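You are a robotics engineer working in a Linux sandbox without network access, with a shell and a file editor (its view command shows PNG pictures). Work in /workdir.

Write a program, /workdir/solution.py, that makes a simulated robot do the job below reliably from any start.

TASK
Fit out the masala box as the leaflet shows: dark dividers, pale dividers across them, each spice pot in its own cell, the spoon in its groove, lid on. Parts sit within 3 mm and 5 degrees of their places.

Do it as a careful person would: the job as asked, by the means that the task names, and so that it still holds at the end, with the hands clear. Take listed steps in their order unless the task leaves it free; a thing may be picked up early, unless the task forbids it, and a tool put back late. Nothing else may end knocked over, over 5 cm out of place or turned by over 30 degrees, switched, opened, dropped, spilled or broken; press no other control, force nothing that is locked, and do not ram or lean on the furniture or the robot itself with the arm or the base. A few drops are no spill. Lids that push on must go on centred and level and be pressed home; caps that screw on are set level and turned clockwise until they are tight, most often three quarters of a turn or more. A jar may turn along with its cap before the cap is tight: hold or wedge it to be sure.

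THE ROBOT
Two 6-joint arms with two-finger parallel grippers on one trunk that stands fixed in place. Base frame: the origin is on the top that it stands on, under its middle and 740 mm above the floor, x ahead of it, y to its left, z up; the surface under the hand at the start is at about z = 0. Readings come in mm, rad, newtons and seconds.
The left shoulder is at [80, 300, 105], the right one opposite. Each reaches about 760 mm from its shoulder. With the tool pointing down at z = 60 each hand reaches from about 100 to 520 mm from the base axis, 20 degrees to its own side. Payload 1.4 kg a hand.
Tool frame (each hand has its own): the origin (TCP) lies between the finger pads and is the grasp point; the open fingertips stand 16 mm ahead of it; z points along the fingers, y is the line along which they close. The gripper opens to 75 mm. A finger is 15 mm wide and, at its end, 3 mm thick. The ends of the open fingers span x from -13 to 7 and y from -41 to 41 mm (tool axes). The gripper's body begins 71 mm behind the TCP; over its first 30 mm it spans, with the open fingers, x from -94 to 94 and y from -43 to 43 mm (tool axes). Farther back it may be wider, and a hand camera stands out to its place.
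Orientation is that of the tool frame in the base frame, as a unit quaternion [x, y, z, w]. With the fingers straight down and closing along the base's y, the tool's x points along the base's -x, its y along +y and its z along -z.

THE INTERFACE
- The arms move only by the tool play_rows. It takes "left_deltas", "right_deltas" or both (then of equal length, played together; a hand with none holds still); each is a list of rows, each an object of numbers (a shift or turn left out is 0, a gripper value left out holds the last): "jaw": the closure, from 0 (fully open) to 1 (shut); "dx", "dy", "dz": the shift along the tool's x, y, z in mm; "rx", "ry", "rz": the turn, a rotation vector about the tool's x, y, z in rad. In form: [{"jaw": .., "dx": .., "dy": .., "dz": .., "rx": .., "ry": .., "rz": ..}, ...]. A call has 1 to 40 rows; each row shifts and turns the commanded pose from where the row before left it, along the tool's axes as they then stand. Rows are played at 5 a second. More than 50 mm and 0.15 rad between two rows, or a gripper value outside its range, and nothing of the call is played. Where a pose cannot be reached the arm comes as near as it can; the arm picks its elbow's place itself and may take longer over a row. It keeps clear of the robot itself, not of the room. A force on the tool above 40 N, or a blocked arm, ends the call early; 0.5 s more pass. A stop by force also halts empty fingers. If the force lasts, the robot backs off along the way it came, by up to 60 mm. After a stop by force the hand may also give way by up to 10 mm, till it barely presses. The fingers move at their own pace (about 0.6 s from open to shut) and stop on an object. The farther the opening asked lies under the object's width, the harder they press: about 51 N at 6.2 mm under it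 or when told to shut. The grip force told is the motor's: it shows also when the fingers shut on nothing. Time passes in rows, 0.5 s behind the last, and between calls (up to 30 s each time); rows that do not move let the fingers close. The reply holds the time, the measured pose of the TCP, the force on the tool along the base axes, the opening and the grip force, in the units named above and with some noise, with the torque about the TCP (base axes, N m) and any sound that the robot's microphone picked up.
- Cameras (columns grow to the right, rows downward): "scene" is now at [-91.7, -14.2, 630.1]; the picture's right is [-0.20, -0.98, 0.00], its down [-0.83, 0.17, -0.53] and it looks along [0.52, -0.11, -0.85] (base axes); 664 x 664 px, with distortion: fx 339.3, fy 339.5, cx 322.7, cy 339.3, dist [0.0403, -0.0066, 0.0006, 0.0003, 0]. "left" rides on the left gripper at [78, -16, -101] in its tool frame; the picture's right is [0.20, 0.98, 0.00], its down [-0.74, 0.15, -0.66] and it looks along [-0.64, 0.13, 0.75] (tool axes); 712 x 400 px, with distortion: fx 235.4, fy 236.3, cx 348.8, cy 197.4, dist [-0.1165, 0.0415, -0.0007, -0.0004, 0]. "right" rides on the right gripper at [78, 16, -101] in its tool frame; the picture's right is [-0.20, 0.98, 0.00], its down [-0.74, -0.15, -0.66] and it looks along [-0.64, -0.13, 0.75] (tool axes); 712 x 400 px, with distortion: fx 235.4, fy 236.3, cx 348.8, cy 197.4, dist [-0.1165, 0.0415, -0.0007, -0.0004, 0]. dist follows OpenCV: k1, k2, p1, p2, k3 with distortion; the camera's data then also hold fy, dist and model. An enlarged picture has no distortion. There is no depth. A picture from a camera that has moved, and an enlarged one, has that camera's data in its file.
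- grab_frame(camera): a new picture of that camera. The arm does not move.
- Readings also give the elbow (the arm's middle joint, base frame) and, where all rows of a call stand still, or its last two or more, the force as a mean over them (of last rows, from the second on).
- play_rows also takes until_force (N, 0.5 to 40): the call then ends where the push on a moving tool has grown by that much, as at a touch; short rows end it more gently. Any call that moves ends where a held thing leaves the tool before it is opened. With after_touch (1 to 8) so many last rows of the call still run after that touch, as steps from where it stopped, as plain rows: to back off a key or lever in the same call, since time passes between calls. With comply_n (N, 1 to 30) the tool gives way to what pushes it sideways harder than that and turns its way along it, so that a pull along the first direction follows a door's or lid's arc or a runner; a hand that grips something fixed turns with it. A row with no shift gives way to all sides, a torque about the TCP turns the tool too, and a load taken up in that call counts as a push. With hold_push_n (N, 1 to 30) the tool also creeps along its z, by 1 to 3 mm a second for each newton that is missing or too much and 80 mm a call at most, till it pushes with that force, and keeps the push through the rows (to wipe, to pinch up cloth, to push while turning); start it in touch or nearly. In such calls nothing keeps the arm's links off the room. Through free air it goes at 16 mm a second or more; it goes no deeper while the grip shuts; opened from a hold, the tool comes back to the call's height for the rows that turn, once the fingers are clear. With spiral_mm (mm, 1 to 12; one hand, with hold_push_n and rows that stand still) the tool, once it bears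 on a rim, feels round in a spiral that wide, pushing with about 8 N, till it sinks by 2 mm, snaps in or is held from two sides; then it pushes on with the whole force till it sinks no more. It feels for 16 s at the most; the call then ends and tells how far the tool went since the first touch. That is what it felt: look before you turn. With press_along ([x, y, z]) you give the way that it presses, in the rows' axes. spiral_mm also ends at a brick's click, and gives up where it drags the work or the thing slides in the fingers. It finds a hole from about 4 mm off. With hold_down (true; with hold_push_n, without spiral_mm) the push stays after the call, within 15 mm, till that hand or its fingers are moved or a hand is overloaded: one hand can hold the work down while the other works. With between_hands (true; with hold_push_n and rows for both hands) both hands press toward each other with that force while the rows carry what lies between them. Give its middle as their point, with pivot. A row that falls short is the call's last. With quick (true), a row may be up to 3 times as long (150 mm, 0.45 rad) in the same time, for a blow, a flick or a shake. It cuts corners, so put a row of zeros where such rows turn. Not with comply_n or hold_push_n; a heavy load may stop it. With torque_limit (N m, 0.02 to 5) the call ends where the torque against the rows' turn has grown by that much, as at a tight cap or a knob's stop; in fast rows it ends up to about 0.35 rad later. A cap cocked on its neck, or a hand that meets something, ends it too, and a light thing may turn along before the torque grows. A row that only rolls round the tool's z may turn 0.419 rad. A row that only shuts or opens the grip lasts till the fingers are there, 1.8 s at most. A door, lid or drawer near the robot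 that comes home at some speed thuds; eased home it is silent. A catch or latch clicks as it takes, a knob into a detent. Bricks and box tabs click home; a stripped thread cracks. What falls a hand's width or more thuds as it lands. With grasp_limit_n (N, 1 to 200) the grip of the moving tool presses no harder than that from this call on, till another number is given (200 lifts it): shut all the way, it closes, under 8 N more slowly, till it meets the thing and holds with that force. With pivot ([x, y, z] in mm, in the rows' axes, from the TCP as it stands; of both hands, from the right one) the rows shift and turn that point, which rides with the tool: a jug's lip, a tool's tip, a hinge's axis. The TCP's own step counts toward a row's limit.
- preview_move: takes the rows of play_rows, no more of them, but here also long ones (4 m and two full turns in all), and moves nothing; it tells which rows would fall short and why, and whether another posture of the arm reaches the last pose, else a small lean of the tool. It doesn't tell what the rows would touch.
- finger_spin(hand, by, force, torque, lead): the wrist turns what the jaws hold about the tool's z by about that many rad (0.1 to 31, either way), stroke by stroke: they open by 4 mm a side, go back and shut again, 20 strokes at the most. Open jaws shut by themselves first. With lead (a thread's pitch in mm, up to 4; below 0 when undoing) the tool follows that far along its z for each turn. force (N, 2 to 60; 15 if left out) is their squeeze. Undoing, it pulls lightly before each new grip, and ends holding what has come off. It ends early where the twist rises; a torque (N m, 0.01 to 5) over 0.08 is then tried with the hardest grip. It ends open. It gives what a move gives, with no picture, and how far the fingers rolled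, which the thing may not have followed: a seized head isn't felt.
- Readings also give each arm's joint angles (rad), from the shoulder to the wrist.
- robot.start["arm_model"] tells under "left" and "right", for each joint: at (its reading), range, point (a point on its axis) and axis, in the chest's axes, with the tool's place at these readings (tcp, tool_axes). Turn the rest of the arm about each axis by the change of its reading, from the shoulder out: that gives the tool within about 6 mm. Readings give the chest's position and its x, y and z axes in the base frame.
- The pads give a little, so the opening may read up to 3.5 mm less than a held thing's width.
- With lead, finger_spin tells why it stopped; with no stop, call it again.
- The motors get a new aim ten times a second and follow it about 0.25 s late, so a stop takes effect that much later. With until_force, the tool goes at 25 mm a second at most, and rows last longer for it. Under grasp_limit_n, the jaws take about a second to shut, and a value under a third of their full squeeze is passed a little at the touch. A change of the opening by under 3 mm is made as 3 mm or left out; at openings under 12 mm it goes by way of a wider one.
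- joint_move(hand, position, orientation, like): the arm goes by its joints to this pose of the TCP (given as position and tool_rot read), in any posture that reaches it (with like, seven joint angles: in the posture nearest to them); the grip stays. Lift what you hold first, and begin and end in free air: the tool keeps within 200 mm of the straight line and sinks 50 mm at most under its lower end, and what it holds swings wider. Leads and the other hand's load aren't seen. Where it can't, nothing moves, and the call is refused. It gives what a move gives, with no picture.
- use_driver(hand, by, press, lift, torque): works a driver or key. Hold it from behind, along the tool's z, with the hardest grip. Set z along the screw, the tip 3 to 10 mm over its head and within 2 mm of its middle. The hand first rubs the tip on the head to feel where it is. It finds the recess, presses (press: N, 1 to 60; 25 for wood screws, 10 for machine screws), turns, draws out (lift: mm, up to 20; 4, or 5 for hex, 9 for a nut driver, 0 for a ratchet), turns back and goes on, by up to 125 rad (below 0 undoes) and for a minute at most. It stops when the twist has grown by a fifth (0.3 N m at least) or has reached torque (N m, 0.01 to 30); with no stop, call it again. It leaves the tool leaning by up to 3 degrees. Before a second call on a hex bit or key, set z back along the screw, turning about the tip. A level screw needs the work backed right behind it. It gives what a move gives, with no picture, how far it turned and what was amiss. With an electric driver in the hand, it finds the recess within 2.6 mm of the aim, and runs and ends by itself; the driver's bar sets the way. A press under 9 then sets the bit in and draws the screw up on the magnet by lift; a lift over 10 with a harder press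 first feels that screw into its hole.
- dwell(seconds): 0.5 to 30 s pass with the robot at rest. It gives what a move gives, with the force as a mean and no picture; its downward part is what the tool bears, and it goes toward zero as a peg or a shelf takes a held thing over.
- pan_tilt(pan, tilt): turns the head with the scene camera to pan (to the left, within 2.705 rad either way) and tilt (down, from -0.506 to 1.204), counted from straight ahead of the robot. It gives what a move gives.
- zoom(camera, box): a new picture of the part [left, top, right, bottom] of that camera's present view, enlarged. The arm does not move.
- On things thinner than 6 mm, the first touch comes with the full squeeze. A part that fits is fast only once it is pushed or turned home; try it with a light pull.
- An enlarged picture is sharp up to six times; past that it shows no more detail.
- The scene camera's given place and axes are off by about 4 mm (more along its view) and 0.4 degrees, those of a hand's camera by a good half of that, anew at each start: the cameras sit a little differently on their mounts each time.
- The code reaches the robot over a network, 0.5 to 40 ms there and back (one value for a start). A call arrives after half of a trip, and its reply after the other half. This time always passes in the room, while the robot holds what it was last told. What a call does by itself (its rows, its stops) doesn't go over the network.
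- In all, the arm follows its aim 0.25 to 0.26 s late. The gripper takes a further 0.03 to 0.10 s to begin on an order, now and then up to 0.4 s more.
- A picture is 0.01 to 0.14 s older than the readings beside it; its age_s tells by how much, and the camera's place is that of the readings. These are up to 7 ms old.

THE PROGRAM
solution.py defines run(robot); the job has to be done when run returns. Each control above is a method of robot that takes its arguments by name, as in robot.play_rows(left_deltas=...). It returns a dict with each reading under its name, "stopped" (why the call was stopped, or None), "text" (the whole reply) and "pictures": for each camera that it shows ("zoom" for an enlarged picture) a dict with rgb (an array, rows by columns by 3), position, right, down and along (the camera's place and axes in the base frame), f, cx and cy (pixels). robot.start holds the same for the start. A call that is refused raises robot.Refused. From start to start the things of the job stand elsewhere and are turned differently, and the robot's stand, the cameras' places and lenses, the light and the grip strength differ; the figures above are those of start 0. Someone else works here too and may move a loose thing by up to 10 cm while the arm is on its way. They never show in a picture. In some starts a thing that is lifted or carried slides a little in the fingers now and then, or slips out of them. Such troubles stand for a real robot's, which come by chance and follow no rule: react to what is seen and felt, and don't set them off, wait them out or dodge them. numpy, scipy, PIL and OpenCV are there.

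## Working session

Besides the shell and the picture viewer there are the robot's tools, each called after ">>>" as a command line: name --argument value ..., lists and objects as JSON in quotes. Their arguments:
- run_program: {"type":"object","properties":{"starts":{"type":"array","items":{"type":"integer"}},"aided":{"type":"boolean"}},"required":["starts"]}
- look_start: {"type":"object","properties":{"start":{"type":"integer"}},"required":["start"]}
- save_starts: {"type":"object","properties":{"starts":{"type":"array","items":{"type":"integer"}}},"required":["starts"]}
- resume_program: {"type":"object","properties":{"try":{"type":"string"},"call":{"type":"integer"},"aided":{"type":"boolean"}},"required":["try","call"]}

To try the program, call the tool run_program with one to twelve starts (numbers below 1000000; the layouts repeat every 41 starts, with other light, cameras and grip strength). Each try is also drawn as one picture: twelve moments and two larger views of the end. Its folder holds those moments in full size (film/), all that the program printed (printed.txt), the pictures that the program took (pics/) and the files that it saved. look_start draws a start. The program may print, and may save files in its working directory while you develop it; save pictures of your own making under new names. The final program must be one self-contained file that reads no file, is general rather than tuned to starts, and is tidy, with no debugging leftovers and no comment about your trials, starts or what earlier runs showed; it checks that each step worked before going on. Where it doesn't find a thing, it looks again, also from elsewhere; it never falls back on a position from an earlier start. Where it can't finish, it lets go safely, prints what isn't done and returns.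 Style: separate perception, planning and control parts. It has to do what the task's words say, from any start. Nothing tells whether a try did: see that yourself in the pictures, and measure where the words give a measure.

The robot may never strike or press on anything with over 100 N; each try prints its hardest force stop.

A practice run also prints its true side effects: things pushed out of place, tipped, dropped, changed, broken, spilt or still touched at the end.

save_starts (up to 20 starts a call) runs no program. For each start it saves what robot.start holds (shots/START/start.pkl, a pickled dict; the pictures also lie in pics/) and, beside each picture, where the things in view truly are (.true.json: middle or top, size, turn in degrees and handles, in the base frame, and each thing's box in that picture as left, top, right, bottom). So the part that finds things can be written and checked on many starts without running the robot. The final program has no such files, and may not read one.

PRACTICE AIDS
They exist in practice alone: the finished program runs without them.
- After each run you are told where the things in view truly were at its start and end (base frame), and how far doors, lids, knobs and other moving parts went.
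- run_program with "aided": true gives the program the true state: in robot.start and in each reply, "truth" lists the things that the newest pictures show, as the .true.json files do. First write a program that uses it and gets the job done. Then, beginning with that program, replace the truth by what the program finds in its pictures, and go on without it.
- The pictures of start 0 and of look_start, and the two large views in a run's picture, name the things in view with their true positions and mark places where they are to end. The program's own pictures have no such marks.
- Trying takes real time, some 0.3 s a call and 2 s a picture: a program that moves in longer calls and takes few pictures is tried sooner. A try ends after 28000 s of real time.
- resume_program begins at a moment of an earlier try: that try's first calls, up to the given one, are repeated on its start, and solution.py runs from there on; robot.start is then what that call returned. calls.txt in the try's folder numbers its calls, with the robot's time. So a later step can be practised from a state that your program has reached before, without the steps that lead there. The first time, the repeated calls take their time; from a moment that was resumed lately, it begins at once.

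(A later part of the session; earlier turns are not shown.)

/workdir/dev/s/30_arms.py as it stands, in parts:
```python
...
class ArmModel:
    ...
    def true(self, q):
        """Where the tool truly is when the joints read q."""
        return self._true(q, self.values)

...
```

```bash
cd /workdir/dev/s; cat 50_eyes.py 70_control.py
```

```text
# ======================================================================================
# Perception: the cameras at work
# ======================================================================================

class FingerOutline:
    """The open fingers' silhouette as their own camera sees it, in the tool's frame."""

    CORNERS = np.array([(-39.0, 0.8, -29.4), (-3.15, -1.4, 10.2), (7.0, -0.65, 12.6), (8.8, 1.5, 12.7),
                        (8.9, 6.3, -14.6), (9.15, 17.3, -41.5)])

    def __init__(self, opening):
        points, tangents = [], []
        for a, b, count in zip(self.CORNERS, self.CORNERS[1:], (32, 6, 2, 20, 24)):
            for side in (np.array([1, 1, 1]), np.array([1, -1, 1])):
                points.append((a + np.linspace(0.12, 0.88, count)[:, None] * (b - a) + (0, opening / 2, 0)) * side)
                tangents.append(np.tile((b - a) * side, (count, 1)))
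        self.points, self.tangents = np.vstack(points), np.vstack(tangents)

    def outline(self, eye):
        return self.points, self.tangents

    def hides(self, eye, points, skin):
        return np.zeros(len(points), bool)


def alone(shape):
    return [(shape, np.eye(4))]


def cover_ball(view, centre, radius):
    way = centre - view.camera[:3, 3]
    across = np.cross(way, (0.01, 0.02, 1))
    across /= np.linalg.norm(across)
    view.cover(centre + circle(radius, 0, 12)[:, :2] @ (across, np.cross(way, across) / np.linalg.norm(way)), 1)


class Eyes:
    """Takes pictures and keeps the world's things, and the arms' models, in step with them.

    Where a method takes an arm, None stands for the scene camera.
    """

    # The least score at which each kind of thing counts as seen.
    ENOUGH = {"leaflet": 0.7, "box": 0.6, "lid": 0.58, "rack": 0.58, "rest": 0.5, "pot": 0.5,
              "spoon": 0.45, "dark": 0.5, "pale": 0.5}
    # Turns of a thing that its pattern on the map leaves open.
    LOOKALIKES = {"box": (0, 90, 180, 270), "rest": (0, 180)}

    def __init__(self, robot, arms, world):
        self.robot, self.arms, self.world = robot, arms, world
        picture = robot.start["pictures"]["scene"]
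        self.scene_lens, self.scene_given = Lens(picture), camera_pose(picture)
        self.scene_error, self.levelled = np.eye(4), False
        self.table_chroma = None
        self.table_chroma, self.brightness = table_colour(self._view(None, picture))
        self.first_view = self._view(None, picture)
        world.widen_table(TopView(self.first_view, 0, self.brightness).table_points())

    # ---- pictures ----

    def _camera(self, arm):
        return self.scene_given @ self.scene_error if arm is None else arm.pose @ arm.mount

    def _view(self, arm, picture):
        if arm is None:
            self.scene_given = camera_pose(picture)
        view = View(picture, self._camera(arm), self.table_chroma)
        for other in self.arms.values():
            tool, fingers = other.pose, finger_points(other.opening)
            for side in (-1, 1):
                view.cover(apply(tool, fingers[fingers[:, 1] * side > 0]), view.lens.f[0] / 120)
            if other is arm:
                view.cover(apply(tool, grid((-94, -40, 20), (-50, 0, 50), (-56, -100))))
                continue
            body = body_balls(other.hand)
            balls = [*np.c_[apply(tool, body[:, :3]), body[:, 3]], *arm_balls(other.hand, other.q),
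                     *((*BASES[other.hand][:2], z, 48) for z in (40, 100))]
            for *centre, radius in balls:
                cover_ball(view, np.array(centre), radius)
        return view

    def picture(self, arm=None):
        name = "scene" if arm is None else arm.hand
        return self._view(arm, self.robot.grab_frame(camera=name)["pictures"][name])

    def close_up(self, arm, points, most=6.0):
        """An enlarged picture of the region round these points."""
        name, lens = ("scene", self.scene_lens) if arm is None else (arm.hand, arm.lens)
        pixels = np.clip(lens.pixels(apply(inv(self._camera(arm)), points)), 0, lens.size - 1)
        low, high = pixels.min(0), pixels.max(0)
        size = lens.size * np.clip(((high - low + 8) / lens.size).max(), 1 / most, 0.99)
        corner = np.clip((low + high - size) / 2, 0, lens.size - 1 - size)
        box = [int(value) for value in (*corner, *(corner + size))]
        return self._view(arm, self.robot.zoom(camera=name, box=box)["pictures"]["zoom"])

    def _extent(self, thing, at, margin):
        corners = np.vstack([apply(T, shape.corners) for shape, T in self.world.group(thing)])
        return apply(at, grid(*zip(corners.min(0) - (margin, margin, 0), corners.max(0) + (margin, margin, 0))))

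    def _doubt(self, arm, at):
        """How unsure a camera's pose is, as a covariance of a pose at which it looks."""
        if arm is None:
            camera = self._camera(None)
            cov = spread(0.5, 0.05) if self.levelled else spread((3, 3, 5), 0.3)
        else:
            camera, cov = arm.pose, arm.model.doubt(arm.q)
        carry = adjoint(inv(at) @ camera)
        return carry @ cov @ carry.T

    def _seen(self, fit, thing, least=60):
        return fit.score >= self.ENOUGH[thing.kind] and fit.count >= least

    # ---- calibration ----

    def calibrate_mount(self, arm):
        """Finds how the camera sits on the hand from where the open fingers show."""
        fingers = FingerOutline(arm.opening)
        carry = adjoint(arm.mount)
        cov = carry @ spread((1.7, 1.7, 3.3), 0.25) @ carry.T
        views = [self.picture(arm), self.close_up(arm, apply(arm.pose, fingers.points))]
        for view in views:
            view.covered[:] = 0
        fit = Fit(views, alone(fingers), arm.pose, cov, starts=300)
        if fit.score > 0.6:
            arm.mount = inv(fit.pose) @ arm.pose @ arm.mount
        return fit.score > 0.6

    def calibrate_arm(self, arm):
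        """Teaches the arm's model from one view of everything that stands on the table."""
        box = self.world.box.pose
        parts = [(shape, inv(box) @ T) for shape, T in self.world.around(self.world.leaflet)]
        fit = Fit([self.picture(arm)], parts, box, self._doubt(arm, box) + spread(0.5, 0.1),
                  alone_at(self.world.leaflet), starts=400)
        return fit.score > 0.5 and fit.count > 300 and arm.model.learn(arm.q, box, fit.pose, fit.noise + spread(0.7, 0.15))

    def _level(self, fit):
        """Corrects the scene camera so that the box, as it was just seen, stands flat on the table."""
        camera = self._camera(None)
        H, cov = adjoint(inv(fit.pose) @ camera)[2:5], spread((3, 3, 5), 0.3)
        gain = cov @ H.T @ np.linalg.inv(H @ cov @ H.T + (fit.noise + spread(0.3, 0.05))[2:5, 2:5])
        self.scene_error = self.scene_error @ twist(gain @ -change(grounded(fit.pose), fit.pose)[2:5])
        self.levelled = True
        fit.pose = self._camera(None) @ inv(camera) @ fit.pose

    # ---- searching ----

    def survey(self, arm=None, view=None):
        """Looks in one view for all that stands on the table and is not known."""
        view = view or self.picture(arm)
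        brightness = self._table_brightness(view)
        if arm is None:
            self.world.widen_table(TopView(view, 0, brightness).table_points())
        for thing in (self.world.box, self.world.leaflet, self.world.lid, self.world.rack, self.world.rest):
            if not thing.known:
                self._search(arm, view, thing, brightness)
                view.camera = self._camera(arm)
        if not all(pot.known for pot in self.world.pots.values()):
            self._search_pots(arm, view, brightness)

    def _table_brightness(self, view):
        bare = (view.foreign < 0.05) & (view.covered == 0)
        return np.median(view.logs[bare, 1]) if bare.sum() > 2000 else self.brightness

    def _unexplained(self, top):
        """Where on a map there is room for something that is not known yet."""
        points = top.points.reshape(-1, 3)
        free = self.world.inside_table(points) > 0
        for shape, T in self.world.around():
            local = apply(inv(T), points[free])
            outside = np.maximum(shape.bounds[0] - local, local - shape.bounds[1])[:, :2].max(1)
            free[free] = outside > (-20 if shape is LEAFLET else 5)
        return free.reshape(top.open.shape)

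    def _search(self, arm, view, thing, brightness):
        height, pattern = pattern_of(thing, self.world)
        top = TopView(view, height, brightness)
        upright = pose(ry(LEAFLET_LEAN if thing.kind == "leaflet" else 0))
        for place in top.places(pattern, self._unexplained(top)):
            near = view if thing.kind == "leaflet" else self.close_up(arm, self._extent(thing, place, 25))
            guesses = [place @ flat(0, 0, turn * DEG) @ upright for turn in self.LOOKALIKES.get(thing.kind, (0,))]
            fits = [Fit([near], self.world.group(thing), guess, spread((7, 7, 1), (0.2, 0.2, 3.5)) + self._doubt(arm, guess),
                        self.world.around(thing)) for guess in guesses]
            fit = max(fits, key=lambda fit: fit.score)
            if self._seen(fit, thing, 150):
                if thing.kind == "box" and arm is None and not self.levelled:
                    self._level(fit)
                thing.put(None, grounded(fit.pose @ inv(upright)) @ upright)
                return

    def _search_pots(self, arm, view, brightness):
        missing = [colour for colour, pot in self.world.pots.items() if not pot.known]
        top = TopView(view, POT_HEIGHT, brightness)
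        top.open &= ~hidden_by(self.world.around(), view.camera[:3, 3], top.points.reshape(-1, 3)).reshape(top.open.shape)
        found = []
        for place in top.discs(self._unexplained(top), len(missing) + 5):
            if len(found) == len(missing):
                break
            if any(apart(place, other) < 45 for other, _ in found):
                continue
            near = self.close_up(arm, apply(place, grid((-50, 50), (-50, 50), (0, POT_HEIGHT))), 5)
            cov = spread((4, 4, 1), (0.2, 0.2, 0.01)) + self._doubt(arm, place)
            fit = Fit([near], alone(POT), place, cov, self.world.around())
            colour = top_colour(near, fit.pose, brightness)
            if fit.score >= self.ENOUGH["pot"] and fit.count > 80 and colour is not None:
                found.append((grounded(fit.pose), colour))
        gaps = np.array([[colour_gap(colour, name) for name in missing] for _, colour in found]).reshape(-1, len(missing))
        for i, j in zip(*linear_sum_assignment(gaps)):
            if gaps[i, j] < 0.4:
                self.world.pots[missing[j]].put(None, found[i][0])

    # ---- measuring from the hand ----

    def locate(self, arm, views, thing, slack=0.0):
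        """The pose at which the hand's camera sees a thing that stands on the table, or None.

        It is off by what the arm's model is off, so the hand reaches it all the better.
        """
        known, size = thing.pose, np.linalg.norm(thing.shape.bounds[1, :2])
        turn = 0.01 if thing.kind == "pot" else (thing.doubt + slack) / size / DEG
        own = spread((thing.doubt + slack, thing.doubt + slack, 0.4), (0.1, 0.1, turn))
        fit = Fit(views, self.world.group(thing), known, own + self._doubt(arm, known), self.world.around(thing))
        self.last_fit = fit
        if not self._seen(fit, thing):
            return None
        in_tool = inv(arm.pose) @ fit.pose
        arm.model.learn(arm.q, known, fit.pose, fit.noise + own + spread(0.5, (0.1, 0.1, 5 if thing.kind == "pot" else 0.1)))
        for view in views:
            view.camera = self._camera(arm)
        seen = arm.pose @ in_tool
        thing.put(None, grounded(seen), 1.0)
        return seen

    def refine(self, views, thing, guess, cov):
        """The pose of a single part near this guess, or None."""
        fit = Fit(views, alone(thing.shape), guess, cov, self.world.around(thing))
        self.last_fit = fit
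        return fit.pose if self._seen(fit, thing, 30) else None


def alone_at(thing):
    return [(thing.shape, thing.pose)] if thing.known else []


# ======================================================================================
# Control
# ======================================================================================

def straight(start, end, step=30.0, turn=0.12):
    """Poses along a straight line, the last of them at its end."""
    way = change(start, end)
    count = int(max(np.linalg.norm(way[:3]) / step, np.linalg.norm(way[3:]) / turn)) + 1
    return [between(start, end, (i + 1) / count) for i in range(count)]


def offset_like(T, actual, wanted):
    """T, shifted and turned about its own origin as it takes to get from actual to wanted."""
    return pose(wanted[:3, :3] @ actual[:3, :3].T @ T[:3, :3], T[:3, 3] + wanted[:3, 3] - actual[:3, 3])


class Hands:
    """Moves the arms. Tool poses are true ones, as far as the arms' models know them."""

    def __init__(self, robot, arms, planner):
        self.robot, self.arms, self.planner = robot, arms, planner

    def _take(self, reply):
        for arm in self.arms.values():
            arm.read(reply)
        return reply

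    def play(self, arm, aims, jaw=None, **options):
        """Leads the commanded pose through these aims. Returns why that was stopped, or None."""
        for first in range(0, len(aims), 40):
            rows = []
            for aim in aims[first:first + 40]:
                rows.append(dict(zip(("dx", "dy", "dz", "rx", "ry", "rz"), change(arm.aim, aim).tolist())))
                arm.aim = aim
            if jaw is not None:
                rows[0]["jaw"] = float(jaw)
            self.reply = self._take(self.robot.play_rows(**{f"{arm.hand}_deltas": rows}, **options))
            if self.reply["stopped"] or "hold_push_n" in options:
                arm.aim, arm.aim_sure = arm.reading, False
                return self.reply["stopped"]
        return None

    def _anchor(self, arm):
        """Makes the commanded pose a known one again; the hand must be in free air."""
        if not arm.aim_sure:
            aim = arm.reading
            try:
                self._take(self.robot.joint_move(hand=arm.hand, position=aim[:3, 3].tolist(),
                                                 orientation=Rotation.from_matrix(aim[:3, :3]).as_quat().tolist()))
                arm.aim, arm.aim_sure = aim, True
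            except self.robot.Refused:
                arm.aim = aim

    def travel(self, arm, end, opening=None):
        """Takes the arm along a clear way to these joint angles."""
        for other in self.arms.values():
            if other is not arm and not other.parked and end is not arm.park:
                self.travel(other, other.park)
        self._anchor(arm)
        aims = [arm.aim]
        for q in self.planner.route(arm, end):
            aims += straight(aims[-1], tool_at(arm.hand, q), 45, 0.14)
        stopped = self.play(arm, aims[1:], None if opening is None else 1 - opening / FULL_OPENING)
        if stopped:
            raise Trouble(stopped)

    def travel_to(self, arm, tool, opening=None):
        end = arm.model.joints(tool)
        if joint_room(end) < 0:
            raise Trouble(f"the {arm.hand} arm cannot get there")
        self.travel(arm, end, opening)

    def aim_for(self, arm, tool):
        """The command that brings the tool to this pose, if it trails its command as it does now."""
        return offset_like(arm.aim, arm.reading, arm.reading_at(tool))

    def go(self, arm, tool, step=20.0, **options):
        """Moves in a straight line. Returns why that was stopped, or None."""
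        aims = straight(arm.aim, self.aim_for(arm, tool), step)
        return self.play(arm, aims + aims[-1:], **options)

    def settle(self, arm, tool, level=1.0, height=2.0, turn=0.5, tries=4):
        """Corrects until the readings put the tool this near to the pose, in mm and degrees."""
        for _ in range(tries):
            off = arm.pose[:3, 3] - tool[:3, 3]
            if np.hypot(*off[:2]) < level and abs(off[2]) < height and np.linalg.norm(change(arm.pose, tool)[3:]) < turn * DEG:
                return
            stopped = self.go(arm, tool)
            if stopped:
                raise Trouble(stopped)

    def jaws(self, arm, opening):
        self.play(arm, [arm.aim], 1 - opening / FULL_OPENING)
```

```bash
cd /workdir/dev/s; cat 60_planning.py; cat ../tt.py ../u7.py
```

```text
# ======================================================================================
# Planning
# ======================================================================================

class Handling:
    """How one kind of part is taken and set down."""

    def __init__(self, width, top, depth, approach, release, hover, grips, turns):
        self.width = width          # between the fingers
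        self.top = top              # height of what the fingers hold
        self.depth = depth          # how far below that the fingertips go
        self.approach = approach    # the opening on the way down to it
        self.release = release      # the opening that lets it go
        self.hover = hover          # how far over its place it is lined up
        self.grips = grips          # the hand's headings on it, in degrees
        self.turns = turns          # the turns that leave it looking the same

    def grip(self, heading, tilt):
        """The tool's pose in the part's frame."""
        R = pointing(heading, tilt)
        lowest = (np.array([(8, 0, FINGERTIP), (-5, 0, FINGERTIP)]) @ R[2]).min()
        return pose(R, (*-(R @ (0, 0, 9))[:2], self.top - self.depth - lowest))


ALL_ROUND, BOTH_WAYS = range(0, 360, 15), (0, 180)
DIVIDER_HANDLING = Handling(4, DIVIDER_HEIGHT, 17, 22, 15, 38, BOTH_WAYS, BOTH_WAYS)
HANDLING = {"dark": DIVIDER_HANDLING, "pale": DIVIDER_HANDLING,
            "pot": Handling(50, POT_HEIGHT, 15, 75, 60, 50, ALL_ROUND, ALL_ROUND),
            "spoon": Handling(9, 6, 7, 32, 15, 36, BOTH_WAYS, (0,)),
            "lid": Handling(20, 56, 17, 50, 45, 36, ALL_ROUND, BOTH_WAYS)}
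PICK_HOVER = 48.0
TILTS = np.array([0, 8, 16, 23, 30, 36, 42, 47, 52, -10, -20, -30]) * DEG

HULLS = {"box": Shape([(-98, 98, -114, 114, 0, RIM)], step=50),
         "lid": Shape([(-98, 98, -114, 114, 0, 33)], drums=[(0, 0, 10, 33, 56)], step=50),
         "rack": Shape([(-88, 88, -50, 50, 0, 32)], step=50),
         "rest": Shape([(-56, 56, -15, 15, 0, 19)], step=50),
         "leaflet": Shape([(0, 70, -210, 210, 0, 300)], step=50), "pot": POT}
MAST = Shape([(-150, -70, -45, 45, 0, 700)], drums=[(-60, 0, 60, 0, 60)], step=200)
ARM_FOOT = Shape([(-36, 36, -100, 100, 0, 20)], drums=[(5, 0, 55, 0, 150)], step=200)
BEYOND_TABLE = 75.0


def raised(T, height):
    return shift(z=height) @ T


def load_points(thing):
    """Points on a carried thing, in its own frame."""
    if thing.kind == "pot":
        return np.vstack([circle(POT_RADIUS, z, 10) for z in (0, 21, POT_HEIGHT)])
    low, high = HULLS.get(thing.kind, thing.shape).bounds
    steps = [np.linspace(low[i], high[i], 2 + int((high[i] - low[i]) / 25)) for i in (0, 1)]
    return grid(*steps, (0, min(high[2], 33)))


class Transfer:
    """One arm's way to take a thing and to set it down at target, a pose in the frame of base."""

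    def __init__(self, cost, arm, grip, base, target):
        self.cost, self.arm, self.grip, self.base, self.target = cost, arm, grip, base, target

    @property
    def goal(self):
        return self.target if self.base is None else self.base.pose @ self.target


class Planner:
    def __init__(self, world, arms):
        self.world, self.arms = world, arms

    # ---- room ----

    def _obstacles(self):
        """The things that stand in the way, each with a shape that covers it."""
        for thing in self.world.things:
            if thing.known and not isinstance(thing.base, Arm):
                if thing.kind in HULLS or thing.base is None:
                    yield thing, HULLS.get(thing.kind, thing.shape)

    def clearance(self, arm, stances, opening, load=None, touching=()):
        """The least gap to anything for each stance, a tool pose with its joints.

        The fingers may be in among the things given as touching. The other arm is taken to be parked.
        """
        fingers, body = finger_points(opening), body_balls(arm.hand)
        carried = np.zeros((0, 3)) if load is None else apply(load.place, load_points(load))
        hand = np.vstack([fingers, carried, body[:, :3]])
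        links_at = np.array([arm_balls(arm.hand, q) for _, q in stances])
        points = np.concatenate([[apply(T, hand) for T, _ in stances], links_at[..., :3]], 1)
        radii = np.r_[np.zeros(len(fingers) + len(carried)), body[:, 3], links_at[0, :, 3]]
        index = np.arange(len(radii))
        is_finger, is_link = index < len(fingers), index >= len(hand)
        flattened = points.reshape(-1, 3)

        def gaps_to(shape, T):
            return shape.distance(apply(inv(T), flattened)).reshape(points.shape[:2]) - radii

        gaps = np.where(is_finger & bool(touching), np.inf, points[..., 2] - radii)
        gaps = np.minimum(gaps, self.world.inside_table(flattened).reshape(gaps.shape) + BEYOND_TABLE - radii)
        gaps = np.minimum(gaps, gaps_to(MAST, np.eye(4)))
        for thing, hull in self._obstacles():
            gaps = np.minimum(gaps, np.where(is_finger & (thing in touching), np.inf, gaps_to(hull, thing.pose)))
        for other in self.arms.values():
            gaps = np.minimum(gaps, np.where(is_link & (other is arm), np.inf, gaps_to(ARM_FOOT, shift(*BASES[other.hand]))))
            if other is arm:
                balls, counted = links_at[:, None, :2], ~is_link
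            else:
                body = body_balls(other.hand)
                body[:, :3] = apply(tool_at(other.hand, other.park), body[:, :3])
                balls, counted = np.vstack([arm_balls(other.hand, other.park), body])[None, None], True
            between_balls = np.linalg.norm(points[:, :, None] - balls[..., :3], axis=-1) - balls[..., 3]
            gaps = np.minimum(gaps, np.where(counted, between_balls.min(2) - radii, np.inf))
        return gaps.min(1)

    def strain(self, arm, tools, hover, opening, touching):
        """What speaks against working at each of these tool poses and over it; infinite where it cannot be done."""
        costs, stances = np.full(len(tools), np.inf), {}
        for i, T in enumerate(tools):
            if joint_room(joints_for(arm.hand, T)) > -0.1:
                pair = [(at, arm.model.joints(at)) for at in (T, raised(T, hover))]
                if min(joint_room(q) for _, q in pair) > 0.03:
                    stances[i] = pair
        if stances:
            gaps = self.clearance(arm, sum(stances.values(), []), opening, touching=touching).reshape(-1, 2).min(1)
            for (i, pair), gap in zip(stances.items(), gaps):
                room, q = min(joint_room(q) for _, q in pair), pair[0][1]
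                if gap > 2.5:
                    costs[i] = (25 * max(0, 0.18 - room) + 6 * max(0, 0.8 - q[2]) + 0.5 * max(0, 14 - gap)
                                + 0.4 * abs(q[5]) + abs(q[4]))
        return costs

    # ---- which arm, which grip ----

    def _heading_costs(self, arm, thing, at, tilt, headings, hover, opening, touching):
        how = HANDLING[thing.kind]
        costs = self.strain(arm, [at @ how.grip(h * DEG, tilt) for h in headings], hover, opening, touching)
        return dict(zip(headings, costs))

    def transfers(self, thing, start, base, target, arms=None):
        """The best way for each arm that can take the thing from start to target, the best first."""
        how, best = HANDLING[thing.kind], {}
        goal = target if base is None else base.pose @ target
        for arm, tilt in itertools.product(arms or self.arms.values(), TILTS):
            slant = 0.1 * abs(tilt) / DEG + (0.1 * max(0, abs(tilt) / DEG - 25)) ** 2 + (tilt < 0)
            if arm in best and best[arm].cost < slant:
                continue
            picks = self._heading_costs(arm, thing, start, tilt, how.grips, PICK_HOVER, how.approach, (thing, thing.base))
            if min(picks.values()) == np.inf:
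                continue
            places = self._heading_costs(arm, thing, goal, tilt, how.grips, how.hover + 10, how.release, (thing, base))
            cost, heading, turn = min((slant + picks[h] + places[(h + turn) % 360], h, turn)
                                      for h in how.grips for turn in how.turns)
            if cost < (best[arm].cost if arm in best else np.inf):
                best[arm] = Transfer(cost, arm, how.grip(heading * DEG, tilt), base, target @ flat(0, 0, turn * DEG))
        return sorted(best.values(), key=lambda transfer: transfer.cost)

    def free_spots(self, thing):
        """Places on the table with room for this thing, those in reach of both arms first."""
        spots = grid(np.arange(130, 520, 35), np.arange(-560, 561, 35), [10])
        gaps = np.min([hull.distance(apply(inv(other.pose), spots)) for other, hull in self._obstacles() if other is not thing]
                      + [ARM_FOOT.distance(spots - base) - 50 for base in BASES.values()]
                      + [self.world.inside_table(spots) - 30], 0) - np.linalg.norm(thing.shape.bounds[1, :2])
        spots, gaps = spots[gaps > 5], gaps[gaps > 5]
        order = np.argsort(np.hypot(spots[:, 0] - 230, 1.3 * spots[:, 1]) - 4 * np.minimum(gaps, 35))
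        return [flat(x, y) for x, y, _ in spots[order]]

    def next_transfer(self, thing, base, target):
        """The transfer to make now: straight to the target, or first to a spot from where that is easier."""
        options = self.transfers(thing, thing.pose, base, target)
        if thing.kind == "pot" and (not options or options[0].cost > 13):
            for spot in self.free_spots(thing)[:6]:
                onward = self.transfers(thing, spot, base, target)
                first = onward and self.transfers(thing, thing.pose, None, spot)
                if first:
                    first[0].cost = max(first[0].cost, onward[0].cost) + 5
                    options.append(first[0])
        if not options:
            raise Trouble(f"no arm can bring the {thing.name} to its place")
        return min(options, key=lambda transfer: transfer.cost)

    # ---- ways ----

    def _way(self, arm, end, load, rise, pull):
        """Stances from here to the joints given, lifted by rise and drawn in by pull on the way."""
        here, there = arm.pose, arm.model.true(end)
        count = int(max(np.abs(end - arm.q).max() / 0.1, (np.linalg.norm(there[:3, 3] - here[:3, 3]) + 2 * rise) / 25)) + 2
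        lowest, stances = min(here[2, 3], there[2, 3]), []
        for part in np.linspace(0, 1, count + 1)[1:-1]:
            hump = min(1.0, 5 * min(part, 1 - part))
            along = part * part * (3 - 2 * part)
            q = arm.q + (end - arm.q) * along
            T = arm.model.true(q)
            if load is not None:
                up = (T @ load.place)[:3, 2]
                T[:3, :3] = rot(np.cross(up, (0, 0, 1)) * min(1.0, 2 * hump)) @ T[:3, :3]
            T[:3, 3] -= rz(q[0])[:, 0] * pull * hump
            T[2, 3] = max(T[2, 3], lowest + (max(here[2, 3], there[2, 3], lowest + rise) - lowest) * hump * (rise > 0))
            bent = arm.model.joints(T)
            q = np.clip(q if bent is None or np.abs(bent - q).max() > 1.2 else bent, JOINT_LOW + 0.02, JOINT_HIGH - 0.02)
            stances.append((arm.model.true(q), q))
        return [(here, arm.q), *stances, (there, end)]

    def route(self, arm, end):
        """Joint angles along a clear way to these."""
        load = next(iter(self.world.on(arm)), None)
        best, most = None, -np.inf
        for rise, pull in ((0, 0), (25, 0), (55, 0), (25, 70), (100, 0), (70, 130), (70, -90), (170, 50), (170, -120)):
            stances = self._way(arm, end, load, rise, pull)
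            gaps = self.clearance(arm, stances, max(arm.opening, 60 * (load is None)), load)
            from_start, to_end = ([np.linalg.norm(T[:3, 3] - stances[i][0][:3, 3]) for T, _ in stances] for i in (0, -1))
            wanted = np.minimum(18, np.minimum(gaps[0] + 0.15 * np.array(from_start), gaps[-1] + 0.15 * np.array(to_end)) - 3)
            spare = (gaps - wanted).min()
            if spare > most:
                best, most = stances, spare
            if spare >= 0:
                break
        if most < -12:
            raise Trouble(f"the {arm.hand} arm has no clear way")
        return [q for _, q in best[1:]]

    def viewpoints(self, arm, point):
        """Clear stances from which the hand's camera overlooks this point, with differing wrists."""
        way = point[:2] - BASES[arm.hand][:2]
        azimuth, far = np.arctan2(way[1], way[0]), np.hypot(*way)
        for roll, height, back in ((0, 200, 110), (45, 150, 70), (-45, 150, 70), (0, 130, 60), (25, 230, 160)):
            for tilt in (12, 20, 30, 40):
                R = rz(azimuth) @ ry(-tilt * DEG) @ pointing(roll * DEG)
                ahead = rz(azimuth + 0.6 * roll * DEG)[:, 0] * (back + 2.5 * (tilt - 12))
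                T = pose(R, BASES[arm.hand] + rz(azimuth)[:, 0] * np.clip(far, 330, 560) - ahead + (0, 0, height))
                q = arm.model.joints(T)
                if joint_room(q) > 0.05 and self.clearance(arm, [(T, q)], FULL_OPENING)[0] > 30:
                    yield q
                    break

import pickle,time,sys,json
from sol import *
np.set_printoptions(precision=2,suppress=True,linewidth=170)
def gam(im,g=0.6): return (255*(im/255.)**g).astype(np.uint8)
def save(n,im): cv2.imwrite(n,im[:,:,::-1])
def logs(run):
    L=pickle.load(open(run+'/e.pkl','rb'));o=[]
    for e in L[1:]:
        for c,p in e[1].get('pictures',{}).items():
            o.append(dict(p=p,cam=e[1].get('cam',c),tag=e[0],read=e[3],truth=e[1].get('truth')))
    return L[0][1],o
def reading(r,h): return pose(Rotation.from_quat(r[h+'_tool_rot']).as_matrix(),r[h+'_position'])
def draw(fit,k=0,sc=1,col=(0,255,0),im=None):
    v=fit.views[k]
    if im is None:
        im=gam(np.clip(np.exp(v.logs)-8,0,255));im[v.covered>0]//=2
        im=cv2.resize(im,None,fx=sc,fy=sc,interpolation=cv2.INTER_CUBIC)
    for p in fit._edges(v,3000)[1]: cv2.circle(im,tuple((((p+.5)*sc-.5)*16).astype(int)),12,col,-1,cv2.LINE_AA,4)
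    return im
def tile(ims,n,size=None):
    H=max(i.shape[0] for i in ims);W=max(i.shape[1] for i in ims);o=np.zeros((H*((len(ims)+n-1)//n),W*n,3),np.uint8)
    for k,i in enumerate(ims): o[k//n*H:k//n*H+i.shape[0],k%n*W:k%n*W+i.shape[1]]=i
    return o if size is None else cv2.resize(o,None,fx=size,fy=size,interpolation=cv2.INTER_AREA)
def xyz(T): return np.r_[T[:3,3],yaw_of(T)/DEG,lean_of(T)/DEG]
from tt import *
# feasibility of all transfers on the true layouts
def truth(s):
    T={}
    for c in ['scene','left','right']:
        for t in json.load(open(f'../shots/{s}/pics/000_{c}.true.json'))['things']: T[(t['name'],tuple(t['centre']))]=t
    return list(T.values())
class R: pass
def world_of(s):
    st=pickle.load(open(f'../shots/{s}/start.pkl','rb'));r=R();r.start=st
    arms={h:Arm(h,st) for h in HANDS};W=World();E=Eyes(r,arms,W);tr=truth(s)
    for t in tr:
        n=t['name'];X=flat(*t['centre'][:2],t['yaw']*DEG)
        if 'pot' in n: W.pots[n.split()[0]].put(None,X)
        elif n.startswith('wooden masala'): W.box.put(None,X)
        elif 'lid' in n: W.lid.put(None,X)
        elif n.startswith('little wooden'): W.rest.put(None,X)
    d=[t for t in tr if t['name'] in('dark divider','pale divider')]
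    if len(d)==4:
        c=np.mean([t['centre'] for t in d],0);X=flat(*c[:2],d[0]['yaw']*DEG)
        if apply(inv(X),[t for t in d if 'dark' in t['name']][0]['centre'])[1]<0: X=X@flat(0,0,np.pi)
        W.rack.put(None,X)
    E._search(None,E.first_view,W.leaflet,E.brightness)
    return W,arms,E
if __name__=='__main__':
  for s in [int(a) for a in sys.argv[1:]] or range(40):
    W,arms,E=world_of(s);P=Planner(W,arms);t0=time.time();o=f'{s}: '+('' if W.leaflet.known else 'NOLEAF ')+' '.join('%.0f'%P.clearance(a,[(tool_at(a.hand,a.park),a.park)],75)[0] for a in arms.values())+' | '
    jobs=[(d,SLOTS[d.kind][i%2]) for i,d in enumerate(W.dividers)]+[(W.pots[c],CELLS[c]) for c in CELLS]+[(W.spoon,GROOVE),(W.lid,LID_ON)]
    for th,tg in jobs:
        if not th.known: o+='? ';continue
        for k in range(3):
            try: t=P.next_transfer(th,W.box,tg)
            except Trouble: o+='XXX';break
            o+=f"{t.arm.hand[0]}{np.degrees(np.arcsin(-t.grip[2,0])):.0f}"+(f"({t.cost:.0f})" if t.cost>9 else '')
            th.put(t.base,t.target)
            if t.base is not None: break
            o+='>'
        th.put(W.box,tg);o+=' '
    print(o,'%.0fs'%(time.time()-t0),flush=True)
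```

View /workdir/start0/pics/000_scene.png

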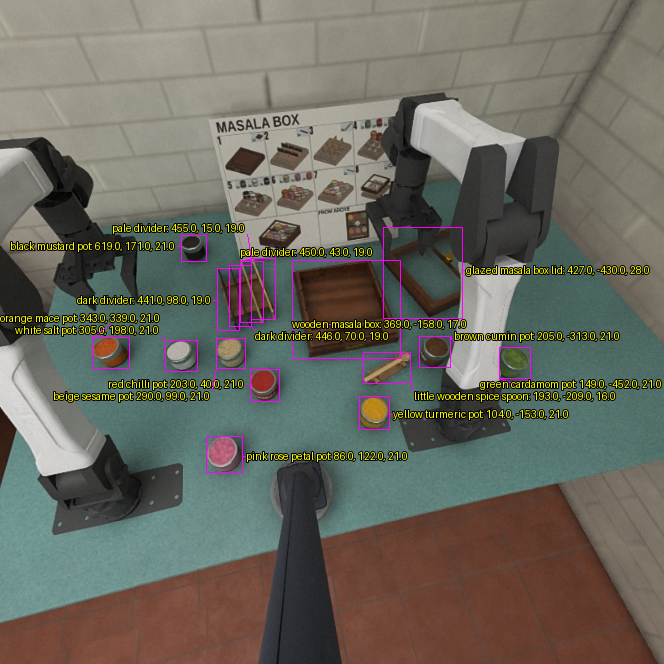

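```bash
cd /workdir; ls runs runs/009_start2* | head -60; python3 -c "
import json
t=json.load(open('shots/8/pics/000_scene.true.json'))
print(t.keys())
for x in t['things']: print(x)
"; cat dev/base.py | head -60
```

```text
runs:
002_start1
004_start8
005_start8
006_start8
007_start8
008_start8
009_start0
009_start12
009_start15
009_start17
009_start2
009_start25
009_start28
009_start29
009_start35
009_start37
009_start39
009_start4

runs/009_start2:
calls.txt
e.pkl
film
film.png
pics
printed.txt
solution.py

runs/009_start25:
calls.txt
e.pkl
film
film.png
pics
printed.txt
solution.py

runs/009_start28:
calls.txt
e.pkl
film
film.png
pics
printed.txt
solution.py

runs/009_start29:
calls.txt
e.pkl
film
film.png
pics
printed.txt
solution.py
dict_keys(['time_s', 'things'])
{'name': 'wooden masala box', 'centre': [428.0, -52.0, 17.0], 'size': [196.0, 228.0, 34.0], 'yaw': -93.0, 'tilt': 0, 'foot_top_z': [0.0, 34.0], 'box': [298, 261, 388, 346]}
{'name': 'dark divider', 'centre': [429.0, 161.0, 19.0], 'size': [175.0, 4.0, 26.0], 'yaw': -2.0, 'tilt': 0, 'foot_top_z': [6.0, 32.0], 'box': [247, 268, 261, 331]}
{'name': 'pale divider', 'centre': [427.0, 105.0, 19.0], 'size': [175.0, 4.0, 26.0], 'yaw': -2.0, 'tilt': 0, 'foot_top_z': [6.0, 32.0], 'box': [272, 269, 283, 332]}
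{'name': 'dark divider', 'centre': [428.0, 133.0, 19.0], 'size': [175.0, 4.0, 26.0], 'yaw': -2.0, 'tilt': 0, 'foot_top_z': [6.0, 32.0], 'box': [259, 269, 271, 332]}
{'name': 'pale divider', 'centre': [426.0, 77.0, 19.0], 'size': [175.0, 4.0, 26.0], 'yaw': -2.0, 'tilt': 0, 'foot_top_z': [6.0, 32.0], 'box': [284, 270, 293, 333]}
{'name': 'yellow turmeric pot', 'centre': [250.0, -260.0, 21.0], 'size': [50.0, 50.0, 42.0], 'yaw': 113.0, 'tilt': 0, 'foot_top_z': [0.0, 42.0], 'box': [430, 349, 461, 380]}
{'name': 'red chilli pot', 'centre': [526.0, 243.0, 21.0], 'size': [50.0, 50.0, 42.0], 'yaw': 79.0, 'tilt': 0, 'foot_top_z': [0.0, 42.0], 'box': [214, 255, 238, 281]}
{'name': 'green cardamom pot', 'centre': [231.0, -383.0, 21.0], 'size': [50.0, 50.0, 42.0], 'yaw': -96.0, 'tilt': 0, 'foot_top_z': [0.0, 42.0], 'box': [492, 357, 511, 386]}
{'name': 'black mustard pot', 'centre': [269.0, 420.0, 21.0], 'size': [50.0, 50.0, 42.0], 'yaw': -159.0, 'tilt': 0, 'foot_top_z': [0.0, 42.0], 'box': [127, 342, 138, 365]}
{'name': 'white salt pot', 'centre': [408.0, 385.0, 21.0], 'size': [50.0, 50.0, 42.0], 'yaw': 4.0, 'tilt': 0, 'foot_top_z': [0.0, 42.0], 'box': [142, 290, 171, 318]}
{'name': 'brown cumin pot', 'centre': [149.0, -192.0, 21.0], 'size': [50.0, 50.0, 42.0], 'yaw': -122.0, 'tilt': 0, 'foot_top_z': [0.0, 42.0], 'box': [405, 394, 437, 426]}
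{'name': 'orange mace pot', 'centre': [417.0, 217.0, 21.0], 'size': [50.0, 50.0, 42.0], 'yaw': -2.0, 'tilt': 0, 'foot_top_z': [0.0, 42.0], 'box': [217, 288, 243, 315]}
{'name': 'pink rose petal pot', 'centre': [125.0, 99.0, 21.0], 'size': [50.0, 50.0, 42.0], 'yaw': -112.0, 'tilt': 0, 'foot_top_z': [0.0, 42.0], 'box': [254, 405, 283, 438]}
{'name': 'beige sesame pot', 'centre': [269.0, 126.0, 21.0], 'size': [50.0, 50.0, 42.0], 'yaw': 12.0, 'tilt': 0, 'foot_top_z': [0.0, 42.0], 'box': [248, 340, 275, 371]}
{'name': 'little wooden spice spoon', 'centre': [247.0, -96.0, 16.0], 'size': [112.0, 22.0, 7.0], 'yaw': -124.0, 'tilt': 0, 'foot_top_z': [12.0, 19.0], 'box': [343, 352, 392, 382]}
{'name': 'glazed masala box lid', 'centre': [405.0, -294.0, 28.0], 'size': [196.0, 228.0, 56.0], 'yaw': -4.0, 'tilt': 0, 'foot_top_z': [0.0, 56.0], 'box': [394, 270, 510, 350]}
import numpy as np, pickle, time, cv2
from scipy.spatial.transform import Rotation as Ro
def rot(v): return Ro.from_rotvec(v).as_matrix()
def rx(a): return rot([a,0,0])
def ry(a): return rot([0,a,0])
def rz(a): return rot([0,0,a])
def pose(R=None,p=(0,0,0)):
    T=np.eye(4);T[:3,3]=p
    if R is not None:T[:3,:3]=R
    return T
def inv(T): return pose(T[:3,:3].T,-T[:3,:3].T@T[:3,3])
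def xf(T,P): return np.asarray(P,float)@T[:3,:3].T+T[:3,3]
def rv(R): return Ro.from_matrix(R).as_rotvec()
D=np.pi/180
def down(yaw,tilt=0,side=0): return rz(yaw*D)@rx(side*D)@ry(np.pi-tilt*D)
R0=np.array([[0,0,1.],[0,1,0],[-1,0,0]])
BASE={'left':np.array([60,300,0.]),'right':np.array([60,-300,0.])}
L1,L2,A2=264.,np.hypot(245,60),np.arctan2(60,245)
def ik(h,T):
    W=xf(T,[-44,0,-166.3])-BASE[h]
    a0=np.arctan2(W[1],W[0]);M=rz(-a0)@T[:3,:3]@R0.T
    a4=np.arcsin(M[1,0]);ph=np.arctan2(-M[2,0],M[0,0]);a5=np.arctan2(-M[1,2],M[1,1])
    r=np.hypot(W[0],W[1])-74*np.cos(ph)-20;z=W[2]+74*np.sin(ph)-105
    d=np.hypot(r,z);c=(d*d-L1*L1-L2*L2)/(2*L1*L2)
    if abs(c)>1: return None
    e=np.arccos(c);a1=np.arctan2(r,z)-np.arctan2(L2*np.sin(e),L1+L2*np.cos(e))
    q3=e+A2
    return np.array([a0,a1,q3,ph-a1-(q3-np.pi/2),a4,a5])
def fk(h,a):
    R=rz(a[0]);p=BASE[h]+R@[20,0,105]
    R=R@ry(a[1]);p=p+R@[0,0,264]
    R=R@ry(a[2]-np.pi/2);p=p+R@[245,0,60]
    R=R@ry(a[3]);p=p+R@[74,0,0]
    R=R@rz(a[4])@rx(a[5])@R0
    return pose(R,p+R@[44,0,166.3])
def okq(a): return a is not None and abs(a[3])<1.52 and abs(a[4])<1.5 and abs(a[5])<2.04 and a[2]>0.45
def reading(r,h): return pose(Ro.from_quat(r[h+'_tool_rot']).as_matrix(),r[h+'_position'])
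def campose(p): return pose(np.array([p['right'],p['down'],p['along']]).T,p['position'])
class Rig:
    def __init__(s,robot):
        s.r=robot;s.last=robot.start;s.log=[('start',robot.start,None)];s.cmd={h:reading(robot.start,h) for h in BASE}
    def note(s,tag,r):
        if 'left_position' in r: s.last=r
        s.log.append((tag,r,dict(s.cmd),{k:v for k,v in s.last.items() if k not in('pictures','text','arm_model')}));return r
    def jm(s,h,T):
        a=ik(h,T)
        if not okq(a): print('skip',h,T[:3,3],a);return None
        r=s.r.joint_move(hand=h,position=T[:3,3].tolist(),orientation=Ro.from_matrix(T[:3,:3]).as_quat().tolist());s.cmd[h]=T
        return s.note('jm',r)
    def rows(s,h,Ts,jaw=None,**k):
        rows=[]
        for T in Ts:
            d=inv(s.cmd[h])@T;s.cmd[h]=T;v=rv(d[:3,:3])
            rows.append(dict(zip(('dx','dy','dz','rx','ry','rz'),map(float,[*d[:3,3],*v]))))
        if jaw is not None: rows[0]['jaw']=jaw
        return s.note('rows',s.r.play_rows(**{h+'_deltas':rows},**k))
    def line(s,h,T,step=30,hold=0,**k):
        A=s.cmd[h];v=rv(A[:3,:3].T@T[:3,:3]);dp=T[:3,3]-A[:3,3]
        n=int(max(np.linalg.norm(dp)/step,np.linalg.norm(v)/0.12))+1
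        return s.rows(h,[pose(A[:3,:3]@rot(v*i/n),A[:3,3]+dp*i/n) for i in range(1,n+1)]+[T]*hold,**k)
```

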